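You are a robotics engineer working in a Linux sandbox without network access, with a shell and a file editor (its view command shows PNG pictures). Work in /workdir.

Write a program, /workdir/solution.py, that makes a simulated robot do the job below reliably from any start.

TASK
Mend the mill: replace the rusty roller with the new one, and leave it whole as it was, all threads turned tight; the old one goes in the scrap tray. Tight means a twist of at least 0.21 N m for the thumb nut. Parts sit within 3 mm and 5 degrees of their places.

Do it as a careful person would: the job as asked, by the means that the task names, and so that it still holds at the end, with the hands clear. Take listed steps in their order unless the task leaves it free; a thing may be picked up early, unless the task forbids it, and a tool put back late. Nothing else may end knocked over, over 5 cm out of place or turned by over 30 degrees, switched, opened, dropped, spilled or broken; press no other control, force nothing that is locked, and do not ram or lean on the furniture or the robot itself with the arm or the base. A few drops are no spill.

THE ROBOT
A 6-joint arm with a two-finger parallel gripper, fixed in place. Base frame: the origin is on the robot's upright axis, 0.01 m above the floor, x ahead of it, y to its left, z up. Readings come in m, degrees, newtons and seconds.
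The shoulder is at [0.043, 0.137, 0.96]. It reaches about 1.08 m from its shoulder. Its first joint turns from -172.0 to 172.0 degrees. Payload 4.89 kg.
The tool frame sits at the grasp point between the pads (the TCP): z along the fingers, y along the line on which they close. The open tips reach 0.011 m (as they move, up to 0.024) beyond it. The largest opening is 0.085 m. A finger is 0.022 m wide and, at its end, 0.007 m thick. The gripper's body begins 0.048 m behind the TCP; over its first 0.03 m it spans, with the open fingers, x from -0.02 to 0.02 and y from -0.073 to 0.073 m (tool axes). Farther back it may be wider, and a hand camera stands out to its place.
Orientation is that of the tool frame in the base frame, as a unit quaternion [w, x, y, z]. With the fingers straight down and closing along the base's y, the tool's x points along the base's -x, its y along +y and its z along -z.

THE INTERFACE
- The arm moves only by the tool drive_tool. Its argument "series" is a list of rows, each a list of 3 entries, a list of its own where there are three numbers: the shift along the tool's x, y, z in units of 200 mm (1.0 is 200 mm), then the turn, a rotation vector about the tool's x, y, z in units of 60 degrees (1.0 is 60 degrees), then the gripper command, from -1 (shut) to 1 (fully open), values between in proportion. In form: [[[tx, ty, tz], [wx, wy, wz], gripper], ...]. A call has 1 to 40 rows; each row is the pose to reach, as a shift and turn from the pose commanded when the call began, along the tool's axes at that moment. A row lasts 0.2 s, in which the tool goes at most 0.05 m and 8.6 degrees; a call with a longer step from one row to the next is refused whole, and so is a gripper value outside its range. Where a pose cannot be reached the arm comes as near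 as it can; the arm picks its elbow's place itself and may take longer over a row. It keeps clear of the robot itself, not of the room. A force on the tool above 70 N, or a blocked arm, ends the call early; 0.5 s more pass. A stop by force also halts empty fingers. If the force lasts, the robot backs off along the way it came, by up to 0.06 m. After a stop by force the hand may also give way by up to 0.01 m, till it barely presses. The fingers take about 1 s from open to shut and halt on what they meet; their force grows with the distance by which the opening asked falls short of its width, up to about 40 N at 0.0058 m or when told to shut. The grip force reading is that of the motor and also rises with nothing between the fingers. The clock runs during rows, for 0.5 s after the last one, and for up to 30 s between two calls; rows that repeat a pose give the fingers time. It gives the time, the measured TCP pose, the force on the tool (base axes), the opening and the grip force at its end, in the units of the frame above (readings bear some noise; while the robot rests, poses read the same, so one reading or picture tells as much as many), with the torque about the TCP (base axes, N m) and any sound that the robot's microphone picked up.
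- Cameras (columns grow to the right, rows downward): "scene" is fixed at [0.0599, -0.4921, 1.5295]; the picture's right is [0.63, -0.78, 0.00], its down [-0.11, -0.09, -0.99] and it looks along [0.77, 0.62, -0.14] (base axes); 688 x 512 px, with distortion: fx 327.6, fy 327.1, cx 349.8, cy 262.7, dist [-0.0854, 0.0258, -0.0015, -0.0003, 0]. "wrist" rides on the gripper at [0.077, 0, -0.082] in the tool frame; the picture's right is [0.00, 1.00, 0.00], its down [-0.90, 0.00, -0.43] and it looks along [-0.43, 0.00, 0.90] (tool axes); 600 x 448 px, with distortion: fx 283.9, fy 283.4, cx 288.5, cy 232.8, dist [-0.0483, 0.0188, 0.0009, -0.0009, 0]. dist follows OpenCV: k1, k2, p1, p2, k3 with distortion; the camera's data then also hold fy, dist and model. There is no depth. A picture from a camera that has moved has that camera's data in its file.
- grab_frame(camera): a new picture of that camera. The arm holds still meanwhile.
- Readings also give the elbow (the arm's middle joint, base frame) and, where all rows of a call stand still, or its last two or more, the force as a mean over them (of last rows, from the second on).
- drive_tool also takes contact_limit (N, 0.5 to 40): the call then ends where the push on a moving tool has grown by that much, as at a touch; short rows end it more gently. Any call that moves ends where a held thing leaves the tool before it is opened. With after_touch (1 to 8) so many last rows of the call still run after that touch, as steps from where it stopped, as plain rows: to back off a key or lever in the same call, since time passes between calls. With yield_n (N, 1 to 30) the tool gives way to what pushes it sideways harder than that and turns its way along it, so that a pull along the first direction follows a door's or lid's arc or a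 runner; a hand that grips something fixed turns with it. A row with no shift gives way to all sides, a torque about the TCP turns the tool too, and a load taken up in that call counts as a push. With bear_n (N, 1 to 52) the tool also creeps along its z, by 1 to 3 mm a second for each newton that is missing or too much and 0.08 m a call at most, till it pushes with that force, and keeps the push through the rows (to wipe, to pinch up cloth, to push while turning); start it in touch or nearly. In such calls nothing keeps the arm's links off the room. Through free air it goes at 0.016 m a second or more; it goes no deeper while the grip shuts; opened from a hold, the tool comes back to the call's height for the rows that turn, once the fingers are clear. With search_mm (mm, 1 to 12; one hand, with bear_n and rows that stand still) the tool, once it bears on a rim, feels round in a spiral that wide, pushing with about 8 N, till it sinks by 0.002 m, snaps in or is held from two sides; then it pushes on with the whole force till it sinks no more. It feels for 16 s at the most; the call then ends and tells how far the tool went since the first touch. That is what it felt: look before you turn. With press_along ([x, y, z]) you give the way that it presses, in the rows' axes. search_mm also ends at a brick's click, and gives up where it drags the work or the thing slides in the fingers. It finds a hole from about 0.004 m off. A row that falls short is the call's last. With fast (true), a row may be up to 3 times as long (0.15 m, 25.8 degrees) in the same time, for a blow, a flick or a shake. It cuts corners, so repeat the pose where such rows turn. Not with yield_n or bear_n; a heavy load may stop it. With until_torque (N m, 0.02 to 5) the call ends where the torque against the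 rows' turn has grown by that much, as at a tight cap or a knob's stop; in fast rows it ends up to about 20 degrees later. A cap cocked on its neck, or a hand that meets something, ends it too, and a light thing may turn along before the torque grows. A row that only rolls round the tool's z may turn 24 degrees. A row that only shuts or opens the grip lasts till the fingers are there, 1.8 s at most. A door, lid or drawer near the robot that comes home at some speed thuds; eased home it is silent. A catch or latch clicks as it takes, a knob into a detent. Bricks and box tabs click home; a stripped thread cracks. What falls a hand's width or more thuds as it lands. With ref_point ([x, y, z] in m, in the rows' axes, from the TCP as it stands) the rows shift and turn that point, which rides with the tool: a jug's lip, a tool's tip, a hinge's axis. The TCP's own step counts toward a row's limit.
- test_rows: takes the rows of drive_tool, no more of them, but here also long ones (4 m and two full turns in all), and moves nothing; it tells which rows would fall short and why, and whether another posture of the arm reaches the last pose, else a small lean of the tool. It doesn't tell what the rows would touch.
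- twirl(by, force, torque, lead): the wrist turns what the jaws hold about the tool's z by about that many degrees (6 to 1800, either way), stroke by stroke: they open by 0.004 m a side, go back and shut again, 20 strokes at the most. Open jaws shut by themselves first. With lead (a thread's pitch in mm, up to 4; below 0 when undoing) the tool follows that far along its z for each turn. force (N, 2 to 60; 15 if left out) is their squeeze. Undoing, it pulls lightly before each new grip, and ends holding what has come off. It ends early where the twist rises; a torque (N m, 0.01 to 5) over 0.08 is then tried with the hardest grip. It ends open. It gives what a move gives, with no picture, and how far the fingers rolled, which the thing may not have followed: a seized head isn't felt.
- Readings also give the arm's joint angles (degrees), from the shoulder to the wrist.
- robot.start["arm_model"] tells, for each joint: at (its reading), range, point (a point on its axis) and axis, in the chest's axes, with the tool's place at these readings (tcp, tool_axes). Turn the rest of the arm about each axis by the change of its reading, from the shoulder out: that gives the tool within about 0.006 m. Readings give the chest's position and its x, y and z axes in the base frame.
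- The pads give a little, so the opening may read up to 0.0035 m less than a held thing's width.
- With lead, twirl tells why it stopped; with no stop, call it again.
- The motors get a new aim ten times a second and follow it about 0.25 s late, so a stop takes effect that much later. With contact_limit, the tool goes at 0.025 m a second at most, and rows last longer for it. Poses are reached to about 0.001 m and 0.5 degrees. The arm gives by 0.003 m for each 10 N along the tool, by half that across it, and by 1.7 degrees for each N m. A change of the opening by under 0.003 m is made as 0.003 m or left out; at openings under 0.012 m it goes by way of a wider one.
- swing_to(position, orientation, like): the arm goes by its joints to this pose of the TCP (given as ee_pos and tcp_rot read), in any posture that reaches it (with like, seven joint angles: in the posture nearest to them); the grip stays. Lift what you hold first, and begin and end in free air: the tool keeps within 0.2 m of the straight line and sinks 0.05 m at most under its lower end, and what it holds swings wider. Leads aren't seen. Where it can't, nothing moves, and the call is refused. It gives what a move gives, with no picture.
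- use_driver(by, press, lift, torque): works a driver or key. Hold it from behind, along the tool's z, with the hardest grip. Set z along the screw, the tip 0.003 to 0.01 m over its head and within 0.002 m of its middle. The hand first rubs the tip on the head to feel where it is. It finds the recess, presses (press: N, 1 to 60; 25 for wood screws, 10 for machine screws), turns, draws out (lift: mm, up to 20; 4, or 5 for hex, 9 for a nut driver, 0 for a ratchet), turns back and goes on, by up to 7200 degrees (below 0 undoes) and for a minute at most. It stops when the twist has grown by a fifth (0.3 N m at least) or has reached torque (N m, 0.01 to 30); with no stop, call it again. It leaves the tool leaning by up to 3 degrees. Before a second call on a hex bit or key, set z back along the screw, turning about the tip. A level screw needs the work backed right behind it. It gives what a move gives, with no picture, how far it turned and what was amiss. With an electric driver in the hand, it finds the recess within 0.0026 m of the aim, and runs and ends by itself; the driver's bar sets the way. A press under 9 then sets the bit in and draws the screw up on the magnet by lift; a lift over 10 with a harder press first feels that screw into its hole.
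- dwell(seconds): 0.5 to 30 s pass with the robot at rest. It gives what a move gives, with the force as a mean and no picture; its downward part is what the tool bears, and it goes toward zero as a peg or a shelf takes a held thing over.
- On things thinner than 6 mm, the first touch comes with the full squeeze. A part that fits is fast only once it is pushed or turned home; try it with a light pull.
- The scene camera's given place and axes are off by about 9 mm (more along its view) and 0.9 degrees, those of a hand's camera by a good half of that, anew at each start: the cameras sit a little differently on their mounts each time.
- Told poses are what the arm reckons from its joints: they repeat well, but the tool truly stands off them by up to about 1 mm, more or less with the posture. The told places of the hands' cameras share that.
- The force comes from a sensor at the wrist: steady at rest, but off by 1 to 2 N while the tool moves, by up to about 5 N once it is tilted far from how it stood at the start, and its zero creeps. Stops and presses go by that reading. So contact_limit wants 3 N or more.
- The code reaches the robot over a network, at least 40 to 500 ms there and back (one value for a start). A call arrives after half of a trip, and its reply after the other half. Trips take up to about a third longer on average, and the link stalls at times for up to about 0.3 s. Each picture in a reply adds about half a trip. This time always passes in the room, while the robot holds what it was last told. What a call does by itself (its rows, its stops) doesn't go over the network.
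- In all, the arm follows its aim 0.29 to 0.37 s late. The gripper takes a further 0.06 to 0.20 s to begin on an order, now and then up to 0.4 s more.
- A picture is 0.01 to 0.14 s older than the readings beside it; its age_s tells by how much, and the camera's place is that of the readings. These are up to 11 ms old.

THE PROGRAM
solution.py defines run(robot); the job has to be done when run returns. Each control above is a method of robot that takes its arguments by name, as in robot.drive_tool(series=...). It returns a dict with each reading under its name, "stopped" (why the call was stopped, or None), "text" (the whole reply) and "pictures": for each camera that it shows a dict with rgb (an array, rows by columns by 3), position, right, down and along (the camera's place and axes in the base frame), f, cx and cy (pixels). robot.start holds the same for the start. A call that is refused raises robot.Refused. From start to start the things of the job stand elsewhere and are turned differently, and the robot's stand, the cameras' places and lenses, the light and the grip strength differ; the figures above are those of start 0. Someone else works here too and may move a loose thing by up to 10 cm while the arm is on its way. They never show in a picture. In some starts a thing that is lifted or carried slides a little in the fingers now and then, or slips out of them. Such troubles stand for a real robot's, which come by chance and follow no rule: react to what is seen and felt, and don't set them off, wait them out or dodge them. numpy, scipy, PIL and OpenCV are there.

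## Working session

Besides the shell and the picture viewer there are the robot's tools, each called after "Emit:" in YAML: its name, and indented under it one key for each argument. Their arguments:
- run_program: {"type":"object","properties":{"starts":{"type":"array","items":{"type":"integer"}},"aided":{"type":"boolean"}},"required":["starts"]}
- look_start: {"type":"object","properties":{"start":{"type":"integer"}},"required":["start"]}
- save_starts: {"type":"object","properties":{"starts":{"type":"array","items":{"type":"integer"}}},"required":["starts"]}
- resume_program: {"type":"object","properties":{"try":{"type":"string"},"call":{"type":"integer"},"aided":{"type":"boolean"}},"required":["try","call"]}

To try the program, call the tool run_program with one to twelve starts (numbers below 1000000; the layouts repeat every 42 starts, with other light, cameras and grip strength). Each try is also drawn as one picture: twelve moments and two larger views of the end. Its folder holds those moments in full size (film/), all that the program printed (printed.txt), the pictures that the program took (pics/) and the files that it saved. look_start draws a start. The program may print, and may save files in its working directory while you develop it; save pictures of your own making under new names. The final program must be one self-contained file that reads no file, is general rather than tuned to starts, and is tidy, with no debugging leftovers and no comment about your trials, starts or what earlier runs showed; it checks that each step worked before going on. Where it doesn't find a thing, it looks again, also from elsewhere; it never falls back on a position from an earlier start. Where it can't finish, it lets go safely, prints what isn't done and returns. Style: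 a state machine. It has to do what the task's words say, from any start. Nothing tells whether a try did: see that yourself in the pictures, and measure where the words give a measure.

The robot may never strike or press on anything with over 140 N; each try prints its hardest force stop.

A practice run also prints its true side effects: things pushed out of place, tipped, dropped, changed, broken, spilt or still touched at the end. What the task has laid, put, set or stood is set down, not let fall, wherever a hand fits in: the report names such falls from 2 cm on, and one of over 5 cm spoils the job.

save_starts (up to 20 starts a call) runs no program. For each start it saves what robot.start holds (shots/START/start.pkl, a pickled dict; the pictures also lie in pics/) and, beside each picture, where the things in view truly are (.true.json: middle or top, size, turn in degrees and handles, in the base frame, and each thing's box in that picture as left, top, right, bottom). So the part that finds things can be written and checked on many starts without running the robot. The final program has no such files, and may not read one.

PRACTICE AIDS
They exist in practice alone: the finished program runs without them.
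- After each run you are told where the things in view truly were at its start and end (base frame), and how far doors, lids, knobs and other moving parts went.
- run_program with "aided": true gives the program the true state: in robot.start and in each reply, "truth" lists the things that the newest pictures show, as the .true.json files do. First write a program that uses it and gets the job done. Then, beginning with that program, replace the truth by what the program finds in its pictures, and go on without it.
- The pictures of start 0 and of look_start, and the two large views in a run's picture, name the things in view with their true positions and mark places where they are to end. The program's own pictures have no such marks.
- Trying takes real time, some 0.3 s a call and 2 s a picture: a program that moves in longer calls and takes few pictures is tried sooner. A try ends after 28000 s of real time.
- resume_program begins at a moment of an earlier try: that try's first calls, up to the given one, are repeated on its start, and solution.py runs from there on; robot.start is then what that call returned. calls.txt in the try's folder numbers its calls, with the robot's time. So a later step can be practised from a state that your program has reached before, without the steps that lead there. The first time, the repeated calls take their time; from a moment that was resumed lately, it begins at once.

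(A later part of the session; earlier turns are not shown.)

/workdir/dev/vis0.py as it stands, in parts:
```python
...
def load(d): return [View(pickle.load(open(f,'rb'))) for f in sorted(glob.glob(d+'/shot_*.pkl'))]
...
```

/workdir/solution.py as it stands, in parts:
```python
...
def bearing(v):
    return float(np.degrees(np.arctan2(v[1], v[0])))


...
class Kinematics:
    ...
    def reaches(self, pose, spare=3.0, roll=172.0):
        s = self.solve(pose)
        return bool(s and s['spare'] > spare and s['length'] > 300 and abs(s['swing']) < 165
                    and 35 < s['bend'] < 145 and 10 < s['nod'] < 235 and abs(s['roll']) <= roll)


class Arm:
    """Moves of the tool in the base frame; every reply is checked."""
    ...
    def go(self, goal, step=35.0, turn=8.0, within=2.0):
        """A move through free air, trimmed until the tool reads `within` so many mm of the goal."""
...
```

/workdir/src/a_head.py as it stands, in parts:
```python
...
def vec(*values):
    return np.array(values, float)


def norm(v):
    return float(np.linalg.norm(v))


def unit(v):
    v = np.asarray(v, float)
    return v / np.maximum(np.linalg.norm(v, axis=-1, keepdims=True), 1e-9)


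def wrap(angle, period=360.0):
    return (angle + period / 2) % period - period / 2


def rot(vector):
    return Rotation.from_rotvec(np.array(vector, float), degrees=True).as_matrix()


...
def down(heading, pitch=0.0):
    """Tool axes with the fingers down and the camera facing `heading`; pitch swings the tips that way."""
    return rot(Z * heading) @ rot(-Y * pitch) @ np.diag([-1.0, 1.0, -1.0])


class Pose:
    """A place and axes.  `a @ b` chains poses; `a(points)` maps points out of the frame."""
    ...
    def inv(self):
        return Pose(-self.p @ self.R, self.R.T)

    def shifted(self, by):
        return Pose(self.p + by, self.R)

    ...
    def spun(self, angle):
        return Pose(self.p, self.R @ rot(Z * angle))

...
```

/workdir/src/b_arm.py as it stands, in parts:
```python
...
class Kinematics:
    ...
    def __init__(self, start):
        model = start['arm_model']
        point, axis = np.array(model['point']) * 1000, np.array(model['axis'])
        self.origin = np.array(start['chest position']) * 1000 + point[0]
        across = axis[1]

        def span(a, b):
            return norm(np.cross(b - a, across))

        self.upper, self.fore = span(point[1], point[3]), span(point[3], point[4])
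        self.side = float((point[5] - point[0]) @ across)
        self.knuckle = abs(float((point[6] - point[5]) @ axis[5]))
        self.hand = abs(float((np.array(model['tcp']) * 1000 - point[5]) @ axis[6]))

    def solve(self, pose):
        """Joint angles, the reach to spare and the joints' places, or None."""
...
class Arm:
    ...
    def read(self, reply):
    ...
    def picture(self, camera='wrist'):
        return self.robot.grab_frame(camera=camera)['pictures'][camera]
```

View /tmp/a.png

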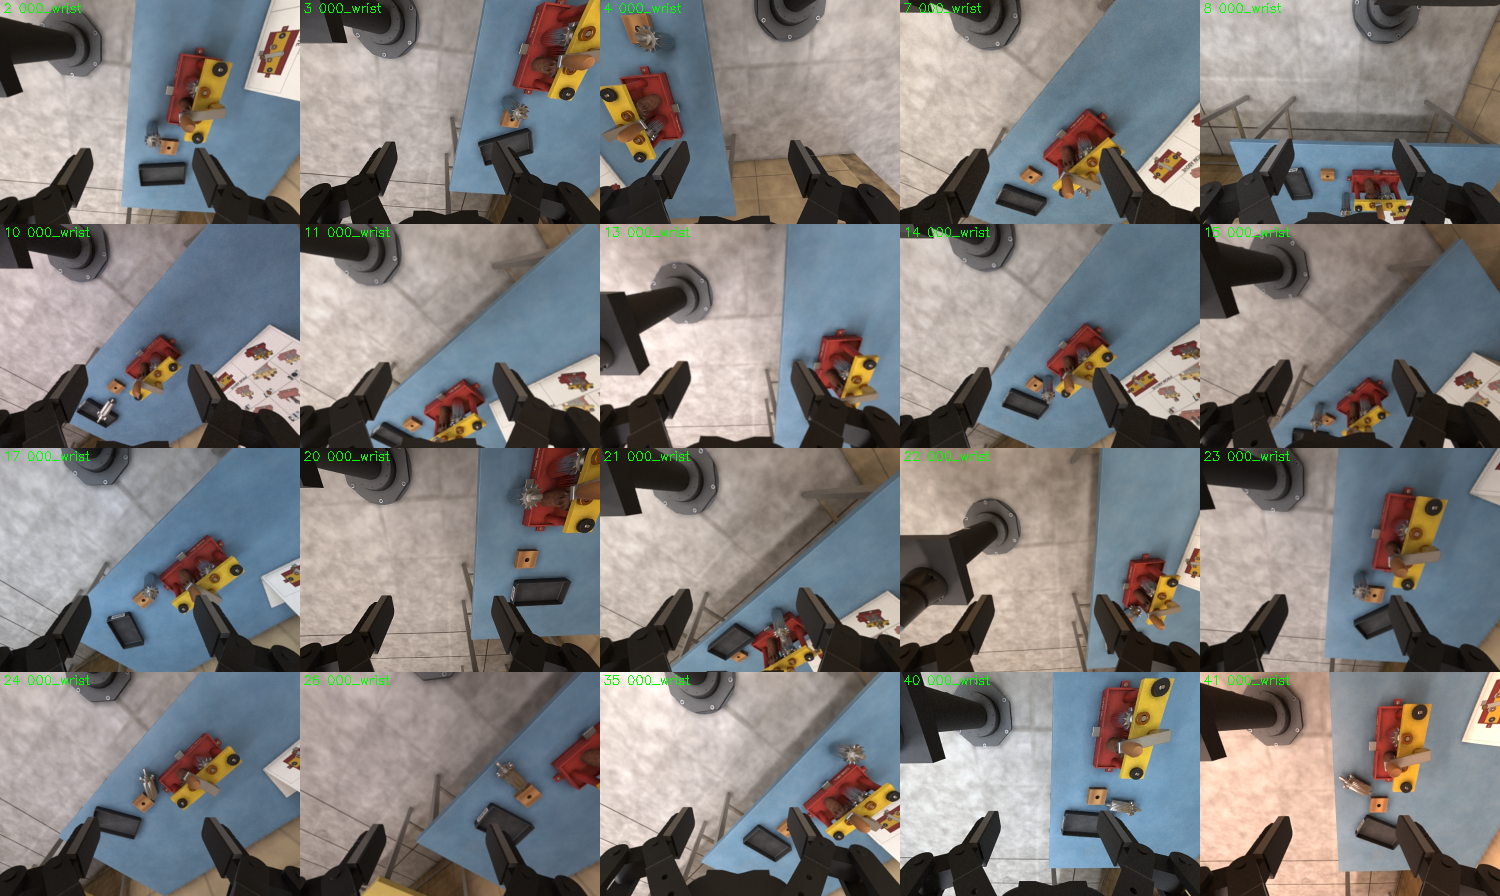

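```bash
cd /workdir; cat > src/c_shapes.py <<'E'


# ---------------------------------------------------------------- models of the things

class Piece:
    """A convex prism, with samples along its edges and over its faces."""

    def __init__(self, outline, low, high, colour, smooth=False, place=Pose(), taper=1.0):
        outline = np.array(outline, float)
        count = len(outline)
        foot = place(np.c_[outline, np.full(count, low)])
        head = place(np.c_[outline * taper, np.full(count, high)])
        sides = unit(np.cross(np.roll(foot, -1, 0) - foot, head - foot))
        self.colour = colour
        self.corners = np.vstack([foot, head])
        self.normals = np.vstack([sides, -place.axis, place.axis])
        self.offsets = (self.normals * np.vstack([foot, foot[0], head[0]])).sum(1)
        edges, skin = [], []
        for i in range(count):
            j = (i + 1) % count
            for a, b, other, soft in ((foot[i], foot[j], -place.axis, 0), (head[i], head[j], place.axis, 0),
                                      (foot[i], head[i], sides[i - 1], smooth)):
                edges += [np.r_[p, unit(b - a), sides[i], other, soft] for p in self.spread(a, b, 2.5)]
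            for a, b in zip(self.spread(foot[i], foot[j], 7.0), self.spread(head[i], head[j], 7.0 * taper)):
                skin += [np.r_[p, sides[i]] for p in self.spread(a, b, 7.0)]
        low_corner, high_corner = outline.min(0), outline.max(0)
        for z, normal in ((low, -place.axis), (high, place.axis)):
            grid = place([(x, y, z) for x in self.spread(low_corner[0], high_corner[0], 5.0)
                          for y in self.spread(low_corner[1], high_corner[1], 5.0)])
            skin += [np.r_[p, normal] for p in grid if (self.normals @ p - self.offsets).max() < 0.01]
        self.edges, self.skin = np.array(edges), np.array(skin)

    @staticmethod
    def spread(a, b, spacing):
        count = max(1, int(round(norm(b - a) / spacing)))
        return [a + (b - a) * (k + 0.5) / count for k in range(count)]


def box(xs, ys, zs, colour, place=Pose()):
    return Piece([(xs[0], ys[0]), (xs[1], ys[0]), (xs[1], ys[1]), (xs[0], ys[1])], *zs, colour, place=place)


def rod(diameter, low, high, colour, at=(0, 0), taper=1.0):
    count = 24 if diameter > 20 else 16
    angles = np.arange(count) * 2 * np.pi / count
    outline = np.c_[np.cos(angles), np.sin(angles)] * diameter / (1 + np.cos(np.pi / count))
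    return Piece(outline, low, high, colour, True, Pose([*at, 0]), taper)


def hole(diameter, z, at=(0, 0)):
    """Edge samples round the mouth of a bore in a top face."""
    spokes = [rot(Z * a)[:, 0] for a in np.arange(0, 360, 15)]
    return np.array([np.r_[vec(*at, z) + s * diameter / 2, np.cross(Z, s), Z, Z, 0] for s in spokes])


class Shape:
    """A rigid thing made of convex pieces."""

    def __init__(self, pieces, holes=()):
        self.pieces = pieces
        self.normals = np.vstack([p.normals for p in pieces]).astype(np.float32)
        self.offsets = np.concatenate([p.offsets for p in pieces]).astype(np.float32)
        self.firsts = np.cumsum([0] + [len(p.offsets) for p in pieces[:-1]])
        self.corners = np.vstack([p.corners for p in pieces])
        self.low, self.high = self.corners.min(0), self.corners.max(0)
        self.middle = (self.low + self.high) / 2
        self.radius = np.linalg.norm(self.corners - self.middle, axis=1).max()
        edges = np.vstack([p.edges for p in pieces] + list(holes))
        self.edges = edges[self.distance(edges[:, :3]) > -0.2]
        skin = np.vstack([p.skin for p in pieces])
        outside = self.distance(skin[:, :3] + 0.3 * skin[:, 3:]) > 0
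        self.skin = skin[outside]
        self.colours = np.concatenate([[p.colour] * len(p.skin) for p in pieces])[outside]
        cloud = np.vstack([self.corners, self.edges[:, :3], self.skin[:, :3]])
        self.cloud = cloud[np.unique(np.round(cloud / 6), axis=0, return_index=True)[1]]

    def distance(self, points, cap=40.0):
        """A lower bound of each point's distance from the shape; negative inside."""
        result = np.full(len(points), cap)
        near = (np.maximum(self.low - points, points - self.high).max(1) < cap)
        if near.any():
            heights = points[near].astype(np.float32) @ self.normals.T - self.offsets
            result[near] = np.minimum(np.maximum.reduceat(heights, self.firsts, 1).min(1), cap)
        return result

    def hides(self, eye, points):
        """Which points the shape covers as seen from the eye."""
        hidden = np.zeros(len(points), bool)
        near = np.linalg.norm(np.cross(unit(points - eye), self.middle - eye), axis=1) < self.radius
        if near.any():
            heights = points[near].astype(np.float32) @ self.normals.T - (self.offsets - np.float32(0.25))
            rates = (eye - points[near]).astype(np.float32) @ self.normals.T
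            cuts = -heights / np.where(rates == 0, np.float32(1e-6), rates)
            enter = np.maximum.reduceat(np.where(rates < 0, cuts, 0), self.firsts, 1)
            leave = np.minimum.reduceat(np.where(rates >= 0, cuts, 1), self.firsts, 1)
            hidden[near] = (np.maximum(enter, 0) < np.minimum(leave, 1)).any(1)
        return hidden


TABLE = -135.3                      # heights and places in the mill frame
SOCKET_FOOT = -120.3
DRIVE_AT, SOUND_AT, RUSTY_AT = (0.0, 17.0), (-34.0, -17.0), (34.0, -17.0)
STUDS = {'left nut': (-88.0, 0.0), 'right nut': (88.0, 0.0)}
PITCH = 1.25
TOOTH = 30.0


def roller_shape(colour, square=False):
    """A roller along z, from the end of its lower pin."""
    flank = [(18.5, -2.2), (27.0, -0.6), (27.0, 0.6), (18.5, 2.2)]
    teeth = [Piece(flank, 88, 101.5, colour, place=Pose().spun(a)) for a in np.arange(0, 360, TOOTH)]
    end = [box((-4.1, 4.1), (-4.1, 4.1), (136, 157.5), colour)] if square else []
    return Shape([rod(12, 0, 13, colour), rod(40.5, 13, 87, colour), rod(39, 87, 103, colour),
                  rod(24, 103, 111, colour), rod(12, 111, 136, colour)] + teeth + end)


def frame_walls(x, y, thick, zs, colour):
    return [box((-x, x), (-y, thick - y), zs, colour), box((-x, x), (y - thick, y), zs, colour),
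            box((-x, thick - x), (-y, y), zs, colour), box((x - thick, x), (-y, y), zs, colour)]


def tip_reach(opening):
    """How far the finger tips stand beyond the TCP."""
    return float(np.sqrt(57.2 ** 2 - (opening / 2 - 5) ** 2) - 33.1)


HANDS = {}


def hand_shape(opening):
    """The gripper in the tool frame."""
    opening = round(opening)
    if opening not in HANDS:
        half, tip = opening / 2, tip_reach(opening)
        pieces = [box((-20, 20), (-45, 45), (-78, -48), 'dark'), rod(80, -150, -78, 'dark')]
        link = [(12, -50), (45, -70), (half + 31, tip - 78), (half + 22, tip - 40), (half + 3, tip - 40)]
        finger = [(half, tip - 40), (half + 12, tip - 40), (half + 7.5, tip), (half, tip)]
        for side in (0, 180):
            place = Pose(R=rot(Z * side) @ np.array([Y, Z, X]).T)
            pieces += [Piece(finger, -11, 11, 'dark', place=place),
                       Piece(cv2.convexHull(np.float32(link))[:, 0], -17, 17, 'dark', place=place)]
        HANDS[opening] = Shape(pieces)
    return HANDS[opening]


AXLES = (DRIVE_AT, SOUND_AT, RUSTY_AT)
NEW_ROLLER, RUSTY_ROLLER, DRIVE_ROLLER = roller_shape('steel'), roller_shape('brown'), roller_shape('steel', True)
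FRAME = Shape([box((-110, 110), (-60, 60), (TABLE, -107.5), 'red'), box((-130, 130), (-12, 12), (TABLE, -129), 'red'),
               box((-13, 13), (-84, -60), (-110, -107.5), 'steel')] + frame_walls(110, 60, 4, (-108, -101), 'red')
              + [rod(22, -108, -6, 'red', at) for at in STUDS.values()]
              + [rod(8, -6, 21, 'steel', at) for at in STUDS.values()], [hole(14.7, -107.5, at) for at in AXLES])
BRIDGE = Shape([box((-105, 105), (-29, 29), (-6, 6), 'yellow')] + [rod(25.2, 6, 16, 'brown', at) for at in AXLES],
               [hole(10.5, 6, at) for at in STUDS.values()] + [hole(14.5, 16, at) for at in AXLES])
NUT = Shape([rod(29.4, -4.5, 7, 'dark'), rod(18, -7, -4.5, 'dark')])
CRANK = Shape([box((-12.5, 12.5), (-12, 12), (0, 23), 'steel'), box((-12.5, 90), (-12, 12), (23, 29), 'steel'),
               rod(26, 29, 70, 'brown', (78, 0)), rod(26, 70, 78, 'brown', (78, 0), 0.75)])
STAND = Shape([box((-32, 32), (-32, 32), (0, 20), 'brown')], [hole(15.5, 20)])
TRAY = Shape([box((-54, 54), (-99, 99), (0, 4), 'dark')] + frame_walls(54, 99, 4, (0, 30), 'dark'))
CAMERA_BODY = Shape([box((55, 99), (-22, 22), (-115, -72), 'dark')])
CAMERA_AT, CAMERA_ALONG = vec(77, 0, -82), unit([-0.43, 0, 0.9])

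SEATS = {'frame': (FRAME, Pose()), 'bridge': (BRIDGE, Pose()),
         'drive roller': (DRIVE_ROLLER, Pose([*DRIVE_AT, SOCKET_FOOT]).spun(15)),
         'sound roller': (NEW_ROLLER, Pose([*SOUND_AT, SOCKET_FOOT])),
         'rusty roller': (RUSTY_ROLLER, Pose([*RUSTY_AT, SOCKET_FOOT])),
         'crank': (CRANK, Pose([*DRIVE_AT, 16.3]).spun(-75)),
         **{name: (NUT, Pose([*at, 13])) for name, at in STUDS.items()}}
E
cat > src/d_vision.py <<'E'


# ---------------------------------------------------------------- seeing

def sample(image, pixels, border=cv2.BORDER_CONSTANT, how=cv2.INTER_LINEAR):
    """Values of an image at pixel places of any array shape."""
    flat = np.clip(pixels.reshape(-1, 2), -9, 9999).astype(np.float32)
    count = len(flat)
    flat = np.pad(flat, ((0, 512 - count % 512), (0, 0))).reshape(-1, 512, 2)
    values = cv2.remap(image, flat, None, how, borderMode=border)
    return values.reshape(-1, *image.shape[2:])[:count].reshape(*pixels.shape[:-1], *image.shape[2:])


class View:
    """A picture with its camera.  `mount` corrects the camera's told place and lens."""

    def __init__(self, picture, tool, opening, mount=np.zeros(7)):
        left, _, right = np.linalg.svd(np.array([picture['right'], picture['down'], picture['along']]).T)
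        self.told = Pose(np.array(picture['position']) * 1000, left @ right)
        self.picture, self.tool, self.hand = picture, tool, hand_shape(opening)
        self.image = cv2.GaussianBlur(picture['rgb'].astype(np.float32), (0, 0), 0.7)
        self.size = vec(*self.image.shape[1::-1])
        self.masks, self.ridges = {}, {}
        self.remount(mount)
        self.sort_colours(np.ones(3))

    def remount(self, mount):
        self.eye = self.told @ Pose(mount[:3], rot(mount[3:6]))
        self.focal = vec(self.picture['f'], self.picture.get('fy', self.picture['f'])) * (1 + mount[6] / 100)

    def sort_colours(self, gains):
        hue, sat, value = cv2.split(cv2.cvtColor(self.image * np.float32(gains / 255), cv2.COLOR_RGB2HSV))
        hue = wrap(hue - 120) + 120
        bright = np.percentile(value[:int(self.size[1] * 0.65)], 60)
        masks = dict(yellow=(hue > 35) & (hue < 62) & (sat > 0.45) & (value > 0.2),
                     red=(hue > -20) & (hue < 11) & (sat > 0.45) & (value > 0.1),
                     brown=(hue > 8) & (hue < 38) & (sat > 0.25) & (value > 0.1),
                     table=(abs(hue - 208) < 22) & (sat > 0.19) & (value > 0.3 * bright),
                     dark=(value < 0.62 * bright) & (sat < 0.3),
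                     steel=(sat < 0.2) & (value > 0.4 * bright))
        self.masks = {name: mask.astype(np.float32) for name, mask in masks.items()}

    def project(self, points):
        local = (points - self.eye.p) @ self.eye.R
        depth = np.maximum(local[..., 2], 1.0)
        x, y = np.clip(local[..., 0] / depth, -3, 3), np.clip(local[..., 1] / depth, -3, 3)
        k1, k2, p1, p2, k3 = self.picture.get('dist', np.zeros(5))
        r = x * x + y * y
        gain = 1 + r * (k1 + r * (k2 + r * k3))
        flat = np.stack([x * gain + 2 * p1 * x * y + p2 * (r + 2 * x * x),
                         y * gain + p1 * (r + 2 * y * y) + 2 * p2 * x * y], -1)
        return np.where(r[..., None] < 3, flat * self.focal + (self.picture['cx'], self.picture['cy']), -99.0)

    def shows(self, points, covers=()):
        """Which points lie in the picture and behind neither the hand nor the covering things."""
        pixels = self.project(points)
        seen = ((pixels > 4) & (pixels < self.size - 5)).all(1)
        for shape, pose in [(self.hand, self.tool), *covers]:
            back = pose.inv()
            seen[seen] = ~shape.hides(back(self.eye.p), back(points[seen]))
        return seen

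    def edges_of(self, shape, pose, covers=(), stride=1):
        edges = shape.edges
        sight = pose.inv()(self.eye.p) - edges[:, :3]
        first, second = (sight * edges[:, 6:9]).sum(1) > 0, (sight * edges[:, 9:12]).sum(1) > 0
        across = np.linalg.norm(np.cross(unit(sight), edges[:, 3:6]), axis=1) > 0.25
        edges = edges[np.where(edges[:, 12] > 0, first != second, first | second) & across][::stride]
        return edges[self.shows(pose(edges[:, :3]), [(shape, pose), *covers])]

    def skin_of(self, shape, pose, covers=(), stride=1):
        sight = unit(pose.inv()(self.eye.p) - shape.skin[:, :3])
        index = np.flatnonzero((sight * shape.skin[:, 3:]).sum(1) > 0.45)[::stride]
        index = index[self.shows(pose(shape.skin[index, :3]), [(shape, pose), *covers])]
        return shape.skin[index, :3], shape.colours[index]

    def outline(self, edges, pose):
        """Pixels of edge samples and the directions across them."""
        pixels = self.project(pose(edges[:, :3]))
        along = unit(self.project(pose(edges[:, :3] + 0.5 * edges[:, 3:6])) - pixels)
        return pixels, np.c_[along[:, 1], -along[:, 0]]

    def snap(self, pixels, across, reach):
        """The offset to the likeliest image edge across each sample, and its strength."""
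        steps = np.arange(-np.ceil(1.6 * reach) - 1.5, np.ceil(1.6 * reach) + 1.6, 0.5)
        profile = sample(self.image, pixels[:, None] + steps[:, None] * across[:, None],
                         cv2.BORDER_REPLICATE, cv2.INTER_CUBIC)
        slope = np.linalg.norm(profile[:, 2:] - profile[:, :-2], axis=2)
        before, at, after = slope[:, :-2], slope[:, 1:-1], slope[:, 2:]
        merit = np.sqrt(at) * ((at >= before) & (at > after)) * np.exp(-0.5 * (steps[2:-2] / reach) ** 2)
        best = np.arange(len(pixels)), merit.argmax(1)
        bend = np.minimum(before[best] - 2 * at[best] + after[best], -1e-6)
        offset = steps[2:-2][best[1]] + 0.25 * np.clip((before[best] - after[best]) / bend, -1, 1)
        return offset, np.where(merit[best] > 0, at[best], 0.0)

    def ridge_maps(self, blur):
        """For eight directions, how much more edge there is near each pixel than across them."""
        if blur not in self.ridges:
            dx, dy = (cv2.Sobel(self.image, -1, *order) / 8 for order in ((1, 0), (0, 1)))
            xx, yy, xy = (dx * dx).sum(2), (dy * dy).sum(2), (dx * dy).sum(2)
            strength, way = (xx + yy) / (xx + yy + 8.0 ** 2), np.arctan2(2 * xy, xx - yy)
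            maps = [strength * (((1 + np.cos(way - k * np.pi / 4)) / 2) ** 4 - 0.2) for k in range(8)]
            self.ridges[blur] = np.array([cv2.GaussianBlur(m.astype(np.float32), (0, 0), blur) for m in maps])
        return self.ridges[blur]

    def likeness(self, shape, pose, shifts, covers=(), blur=1.5):
        """How well edges and colours agree with the shape at each shift of the pose, and what share shows."""
        edges = self.edges_of(shape, pose, stride=max(1, len(shape.edges) // 700))
        skin, colours = self.skin_of(shape, pose, stride=max(1, len(shape.skin) // 250))
        if len(edges) < 8 or len(skin) < 4:
            return np.zeros(len(shifts)), 0.0
        seen, bare = self.shows(pose(edges[:, :3]), covers), self.shows(pose(skin), covers)
        if seen.sum() < 8 or bare.sum() < 4:
            return np.zeros(len(shifts)), 0.0
        edges, skin, colours = edges[seen], skin[bare], colours[bare]
        across = self.outline(edges, pose)[1]
        way = np.round(np.arctan2(across[:, 1], across[:, 0]) * 8 / np.pi).astype(int) % 8
        pixels = np.clip(np.round(self.project(pose(edges[:, :3]) + shifts[:, None])), 0, self.size - 1).astype(int)
        lines = self.ridge_maps(blur)[way, pixels[..., 1], pixels[..., 0]].mean(1)
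        pixels = self.project(pose(skin) + shifts[:, None])
        paint = sum(sample(self.masks[c], pixels[:, colours == c]).sum(1) for c in set(colours)) / len(skin)
        table = sample(self.masks['table'], pixels).mean(1)
        return np.maximum(lines, 0) * (1.2 + paint - table), float(seen.mean())


def likeness(views, shape, pose, covers=(), shifts=np.zeros((1, 3)), blur=1.5):
    """The agreement of several views with a shape; a thing that few views show counts for less."""
    scores = [view.likeness(shape, pose, shifts, covers, blur) for view in views]
    return sum(score * share for score, share in scores) / (sum(share for _, share in scores) + 0.1 * len(views))


def matches(view, shape, pose, covers, reach):
    """Model points, the image edges found for them, the directions across these, and weights."""
    edges = view.edges_of(shape, pose, covers)
    if len(edges) == 0:
        return np.zeros((0, 3)), np.zeros((0, 2)), np.zeros((0, 2)), np.zeros(0)
    pixels, across = view.outline(edges, pose)
    offset, strength = view.snap(pixels, across, reach)
    return edges[:, :3], pixels + offset[:, None] * across, across, np.clip((strength - 3) / 12, 0, 1)


def misfit(view, pose, match):
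    points, found, across, _ = match
    return ((view.project(pose(points)) - found) * across).sum(1)


def robust_step(errors_of, values, weights, spreads, scale):
    """Reweighted Gauss-Newton steps on pixel errors, with a prior of the given spreads round zero."""
    errors = errors_of(values)
    slopes = np.array([(errors_of(values + 0.02 * e) - errors) / 0.02 for e in np.eye(len(values))]).T
    prior, step = 1 / np.square(spreads), np.zeros(len(values))
    for _ in range(6):
        trust = weights / (1 + ((errors + slopes @ step) / scale) ** 2) ** 2 / max(scale, 0.7) ** 2
        step = -np.linalg.solve(slopes.T * trust @ slopes + np.diag(prior), slopes.T @ (trust * errors) + prior * values)
    return values + step


def fit(views, shape, pose, spreads, covers=(), axes=np.eye(3), pivot=None, reaches=(5, 4, 3, 2, 1.5, 1.2, 1.2)):
    """Pulls a pose onto the pictures' edges; spreads give its freedom along and about the axes.

    Returns the pose and the share of its visible edges that lie on image edges.
    """
    pivot = pose(shape.middle) if pivot is None else pivot

    def moved(v):
        turn = rot(axes @ v[3:])
        return Pose(pivot + axes @ v[:3] + turn @ (pose.p - pivot), turn @ pose.R)

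    def errors_of(v):
        return np.concatenate([misfit(view, moved(v), match) for view, match in zip(views, found)])

    values = np.zeros(6)
    for reach in reaches:
        found = [matches(view, shape, moved(values), covers, reach) for view in views]
        weights = np.concatenate([match[3] for match in found])
        if len(weights) < 10:
            return pose, 0.0
        values = robust_step(errors_of, values, weights, np.maximum(spreads, 1e-3), reach * 0.7)
    return moved(values), float(np.mean(weights * (abs(errors_of(values)) < 1.2)))


def calibrate(views, mill, mount):
    """Fits the mill's place and the camera's mount to views of the whole mill."""
    def state(v):
        for view in views:
            view.remount(v[4:])
        return mill.shifted(v[:3]).spun(v[3])

    def errors_of(v):
        pose = state(v)
        return np.concatenate([misfit(view, pose @ seat, match) for view, seat, match in found])

    values = np.r_[np.zeros(4), mount]
    for reach in (9, 7, 5, 3, 2, 1.5, 1.2, 1.2):
        pose, found = state(values), []
        for name in ('bridge', 'frame', *STUDS):
            shape, seat = SEATS[name]
            covers = [(s, pose @ p) for other, (s, p) in SEATS.items() if other != name]
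            found += [(view, seat, matches(view, shape, pose @ seat, covers, reach)) for view in views]
        weights = np.concatenate([match[3] for _, _, match in found])
        values = robust_step(errors_of, values, weights, [30, 30, 30, 10, 5, 5, 5, 0.6, 0.6, 0.6, 0.3], reach * 0.7)
    agreement = float(np.mean(weights * (abs(errors_of(values)) < 1.2)))
    return state(values), values[4:], agreement


def ground_grid(frame, xs, ys, z, cell):
    x, y = np.meshgrid(np.arange(*xs, cell), np.arange(*ys, cell))
    return frame(np.stack([x, y, np.full(x.shape, float(z))], -1))


def spot_mill(view):
    """The rough pose of a yellow bridge over a red base in one picture, or None."""
    yellow = cv2.morphologyEx(view.masks['yellow'].astype(np.uint8), cv2.MORPH_OPEN, np.ones((3, 3)))
    count, _, stats, centres = cv2.connectedComponentsWithStats(yellow)
    plate = np.array([(x, y, 6.0) for x in np.linspace(-100, 100, 21) for y in (-24, -8, 8, 24)])
    plate = plate[np.hypot(abs(plate[:, 0]) - 88, plate[:, 1]) > 18]
    rim = np.array([(x, y, 0.0) for x in np.linspace(-110, 110, 12) for y in (-42, 42)]
                   + [(x, y, 0.0) for x in (-117, 117) for y in np.linspace(-28, 28, 8)])
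    nuts = np.array([(x + dx, dy, 18.0) for x in (-88, 88) for dx in (-7, 7) for dy in (-7, 7)])
    base = np.array([(x, y, -105.0) for x in np.linspace(-100, 100, 9) for y in (-52, -30, 0, 30, 52)])
    soft = {name: cv2.GaussianBlur(view.masks[name], (0, 0), 2) for name in ('yellow', 'red', 'dark')}

    def merit(places, yaw):
        def share(colour, points):
            return sample(soft[colour], view.project(points @ rot(Z * yaw).T + places[:, None])).mean(1)
        return (share('yellow', plate) - share('yellow', rim) + 0.3 * share('dark', nuts)
                + 0.5 * np.minimum(share('red', base), 0.6))

    best = (0.0, None)
    offsets = ground_grid(Pose(), (-72, 73), (-72, 73), 0, 12).reshape(-1, 3)
    for blob in sorted(range(1, count), key=lambda k: -stats[k, 4])[:5]:
        ray = view.eye.R @ np.r_[(centres[blob] - (view.picture['cx'], view.picture['cy'])) / view.focal, 1]
        if stats[blob, 4] < 80 or ray[2] > -0.2:
            continue
        places = np.vstack([view.eye.p - ray / ray[2] * drop + offsets for drop in np.geomspace(190, 480, 10)])
        scores = np.array([merit(places, yaw) for yaw in range(0, 180, 10)])
        turn, place = np.unravel_index(scores.argmax(), scores.shape)
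        first = np.r_[places[place], turn * 10]
        found = minimize(lambda v: -merit(v[None, :3], v[3])[0], first, method='Nelder-Mead',
                         options=dict(initial_simplex=first + np.vstack([np.zeros(4), 8 * np.eye(4)]), xatol=0.5))
        if -found.fun > best[0]:
            best = (-found.fun, Pose(found.x[:3]).spun(found.x[3]))
    if best[0] < 0.8:
        return None
    return max((best[1], best[1].spun(180)), key=lambda pose: pose.R[:, 1] @ pose.p)
E
cat > dev/t1.py <<'E'
import pickle,json,os,time
exec(''.join(open('src/'+f).read() for f in('a_head.py','b_arm.py','c_shapes.py','d_vision.py')))
np.set_printoptions(suppress=True,precision=1,linewidth=200)
for s in range(42):
    d=pickle.load(open(f'shots/{s}/start.pkl','rb'))
    th=sum([json.load(open(f'shots/{s}/pics/000_{c}.true.json'))['things'] for c in('scene','wrist')],[])
    b=[t for t in th if t['name']=='bridge plate'][0]
    v=View(d['pictures']['wrist'],Pose(np.array(d['ee_pos'])*1000,down(0)),85); t=time.time()
    m=spot_mill(v); T=Pose(np.array(b['centre'])*1000).spun(b['yaw'])
    print(s,'%.1f'%v.shows(T(BRIDGE.cloud)).mean(),None if m is None else (m.p-T.p,round(wrap(m.yaw-b['yaw']))),end='; ')
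print(time.time()-t)
E
python3 dev/t1.py
```

```text
0 0.7 (array([-3.3, -8.7, -2.3]), 5); 1 0.2 (array([  87.6,  112.3, -118.1]), 46); 2 1.0 (array([ 5.1, -4.3,  2.3]), 0); 3 0.7 (array([ 12. ,  10.9, -28.2]), 3); 4 1.0 (array([-17.4,  16.4,  19.6]), 0); 5 0.0 None; 6 0.3 (array([ 237.1,  339.6, -477.1]), -68); 7 0.8 (array([-5.5, -4. , 16.9]), 2); 8 0.3 (array([-120.6,  -13.2,   61.9]), 3); 9 1.0 (array([-23.3,  -2.4,  17.3]), 1); 10 1.0 (array([ -9.4, -12.2,   5. ]), 0); 11 0.4 (array([ 13.7,  -2.7, -14.5]), -6); 12 1.0 (array([-12. ,   1.1,  17.5]), -1); 13 0.7 (array([ 55. ,  85.7, -98.5]), -1); 14 1.0 (array([-5.3, -7.5,  5.3]), 0); 15 0.6 (array([ 82.7,  29.2, -92.7]), 1); 16 0.0 None; 17 0.9 (array([-0.4, -4.4,  5.6]), 1); 18 0.1 None; 19 1.0 (array([ 6. , -4.9,  0.6]), -1); 20 0.5 (array([ 12.8,  20.7, -34.2]), 9); 21 0.0 (array([ 33.2,  13.2, -29.4]), -5); 22 1.0 (array([  65. ,  102.8, -117.1]), 3); 23 1.0 (array([ 4.9, -6.9,  5.9]), 0); 24 1.0 (array([1.9, 0.5, 6.1]), -1); 25 0.0 (array([ 583.8, -234.7,  107.1]), -85); 26 0.0 (array([ 413. , -632.4,   33.4]), -51); 27 0.4 (array([  64.3,   95.4, -198.6]), -29); 28 0.7 (array([ 171.2,  173.7, -237.2]), 35); 29 0.0 None; 30 1.0 (array([-3.5, -6.2,  8.7]), 0); 31 0.0 None; 32 0.0 None; 33 0.0 None; 34 0.7 (array([ 24.8,  52.7, -59.3]), -11); 35 1.0 (array([ -5.1, -11.3,  -2.6]), 0); 36 0.4 (array([ 124.7,  189.1, -181.3]), 63); 37 0.4 (array([1007. ,   25.3, -146.7]), -86); 38 0.9 (array([-7.5, -7.9,  0.8]), 0); 39 0.0 None; 40 1.0 (array([ 1.2, -0.4, -1.5]), 0); 41 1.0 (array([-0.4, -5.2,  8.5]), 0); 1.4482924938201904
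```

```bash
cd /workdir; python3 - <<'E'
s=open('src/d_vision.py').read()
i=s.index('def spot_mill')
s=s[:i]+'''def spot_mill(views):
    """The merit and rough pose of the likeliest yellow bridge over a red base."""
    lead = views[0]
    yellow = cv2.morphologyEx(lead.masks['yellow'].astype(np.uint8), cv2.MORPH_OPEN, np.ones((3, 3)))
    count, _, stats, centres = cv2.connectedComponentsWithStats(yellow)
    plate = np.array([(x, y, 6.0) for x in np.linspace(-100, 100, 21) for y in (-24, -8, 8, 24)])
    plate = plate[np.hypot(abs(plate[:, 0]) - 88, plate[:, 1]) > 18]
    rim = np.array([(x, y, 0.0) for x in np.linspace(-110, 110, 12) for y in (-42, 42)]
                   + [(x, y, 0.0) for x in (-117, 117) for y in np.linspace(-28, 28, 8)])
    nuts = np.array([(x + dx, dy, 18.0) for x in (-88, 88) for dx in (-7, 7) for dy in (-7, 7)])
    base = np.array([(x, y, -105.0) for x in np.linspace(-100, 100, 9) for y in (-52, -30, 0, 30, 52)])
    blurred = [{name: cv2.GaussianBlur(view.masks[name], (0, 0), 2) for name in ('yellow', 'red', 'dark')}
               for view in views]

    def merit(places, yaw):
        def share(colour, points):
            spots = points @ rot(Z * yaw).T + places[:, None]
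            return np.mean([sample(soft[colour], view.project(spots)).mean(1) for view, soft in zip(views, blurred)], 0)
        score = (share('yellow', plate) - share('yellow', rim) + 0.3 * share('dark', nuts)
                 + 0.5 * np.minimum(share('red', base), 0.6))
        return score * ((places[:, 2] > BENCH_RANGE[0]) & (places[:, 2] < BENCH_RANGE[1]))

    best = (0.0, Pose())
    offsets = ground_grid(Pose(), (-72, 73), (-72, 73), 0, 12).reshape(-1, 3)
    for blob in sorted(range(1, count), key=lambda k: -stats[k, 4])[:4]:
        ray = lead.eye.R @ np.r_[(centres[blob] - (lead.picture['cx'], lead.picture['cy'])) / lead.focal, 1]
        if stats[blob, 4] < 60 or ray[2] > -0.2:
            continue
        places = np.vstack([lead.eye.p + ray / ray[2] * (z - lead.eye.p[2]) + offsets
                            for z in np.arange(BENCH_RANGE[0] + 12, BENCH_RANGE[1], 25)])
        scores = np.array([merit(places, yaw) for yaw in range(0, 180, 10)])
        turn, place = np.unravel_index(scores.argmax(), scores.shape)
        first = np.r_[places[place], turn * 10]
        found = minimize(lambda v: -merit(v[None, :3], v[3])[0], first, method='Nelder-Mead',
                         options=dict(initial_simplex=first + np.vstack([np.zeros(4), 8 * np.eye(4)]), xatol=0.5))
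        if -found.fun > best[0]:
            best = (-found.fun, Pose(found.x[:3]).spun(found.x[3]))
    return best
'''
open('src/d_vision.py','w').write(s)
s=open('src/c_shapes.py').read()
s=s.replace("TABLE = -135.3 ","BENCH_RANGE = (775.0, 975.0)        # base heights between which the bridge is searched for\nTABLE = -135.3 ")
open('src/c_shapes.py','w').write(s)
E
cat > dev/sv.py <<'E'

import pickle
def run(robot):
    a = Arm(robot); log = []
    def see():
        p = a.picture(); log.append((p, a.pose.p, a.pose.R, a.width)); pickle.dump(log, open('views.pkl','wb'))
        return View(p, a.pose, a.width)
    def pulled(pose):
        for k in range(40):
            if a.kin.reaches(pose, 15): break
            pose = pose.shifted(unit((a.kin.origin - pose.p) * (1, 1, 0)) * 10)
        return pose
    home = a.pose.p.copy(); home[2] = max(home[2], 1130); out = bearing(home)
    mill = None
    for turn in (0, -50, 50, -100, 100):
        a.go(Pose(home, down(out + turn, 20)))
        merit, guess = spot_mill([see()])
        if merit < 0.85: continue
        az = bearing(guess.p); vs = []
        for d in (-9, 9):
            p = rot(Z * (az + d)) @ vec(np.clip(norm(guess.p[:2]) - 130, 500, 720), 0, 1110)
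            a.go(Pose(p, down(az - 2 * d, 8))); vs.append(see())
        m2, mill = spot_mill(vs)
        print(turn, round(merit, 2), round(m2, 2), mill.p.round(), round(mill.yaw), end=' ')
        if m2 > 0.95: break
    mill = max((mill, mill.spun(180)), key=lambda q: q.R[:, 1] @ q.p)
    for x, y, z, h, p in ((0, 10, 150, 90, 0), (70, -40, 150, 165, 15), (-200, -30, 160, 90, 0), (-70, -40, 150, 15, 15), (150, 0, 160, 90, 0), (330, 20, 160, 125, 0), (60, -120, 150, 80, 25)):
        a.go(pulled(mill @ Pose([x, y, z], down(h, p)))); vs.append(see())
    mill, mount, ok = calibrate(vs, mill, np.zeros(7))
    print(mill.p.round(1), round(mill.yaw, 1), mount.round(1), round(ok, 2))
E
cat src/[a-d]_*.py dev/sv.py > solution.py
```

```text
(no output)
```

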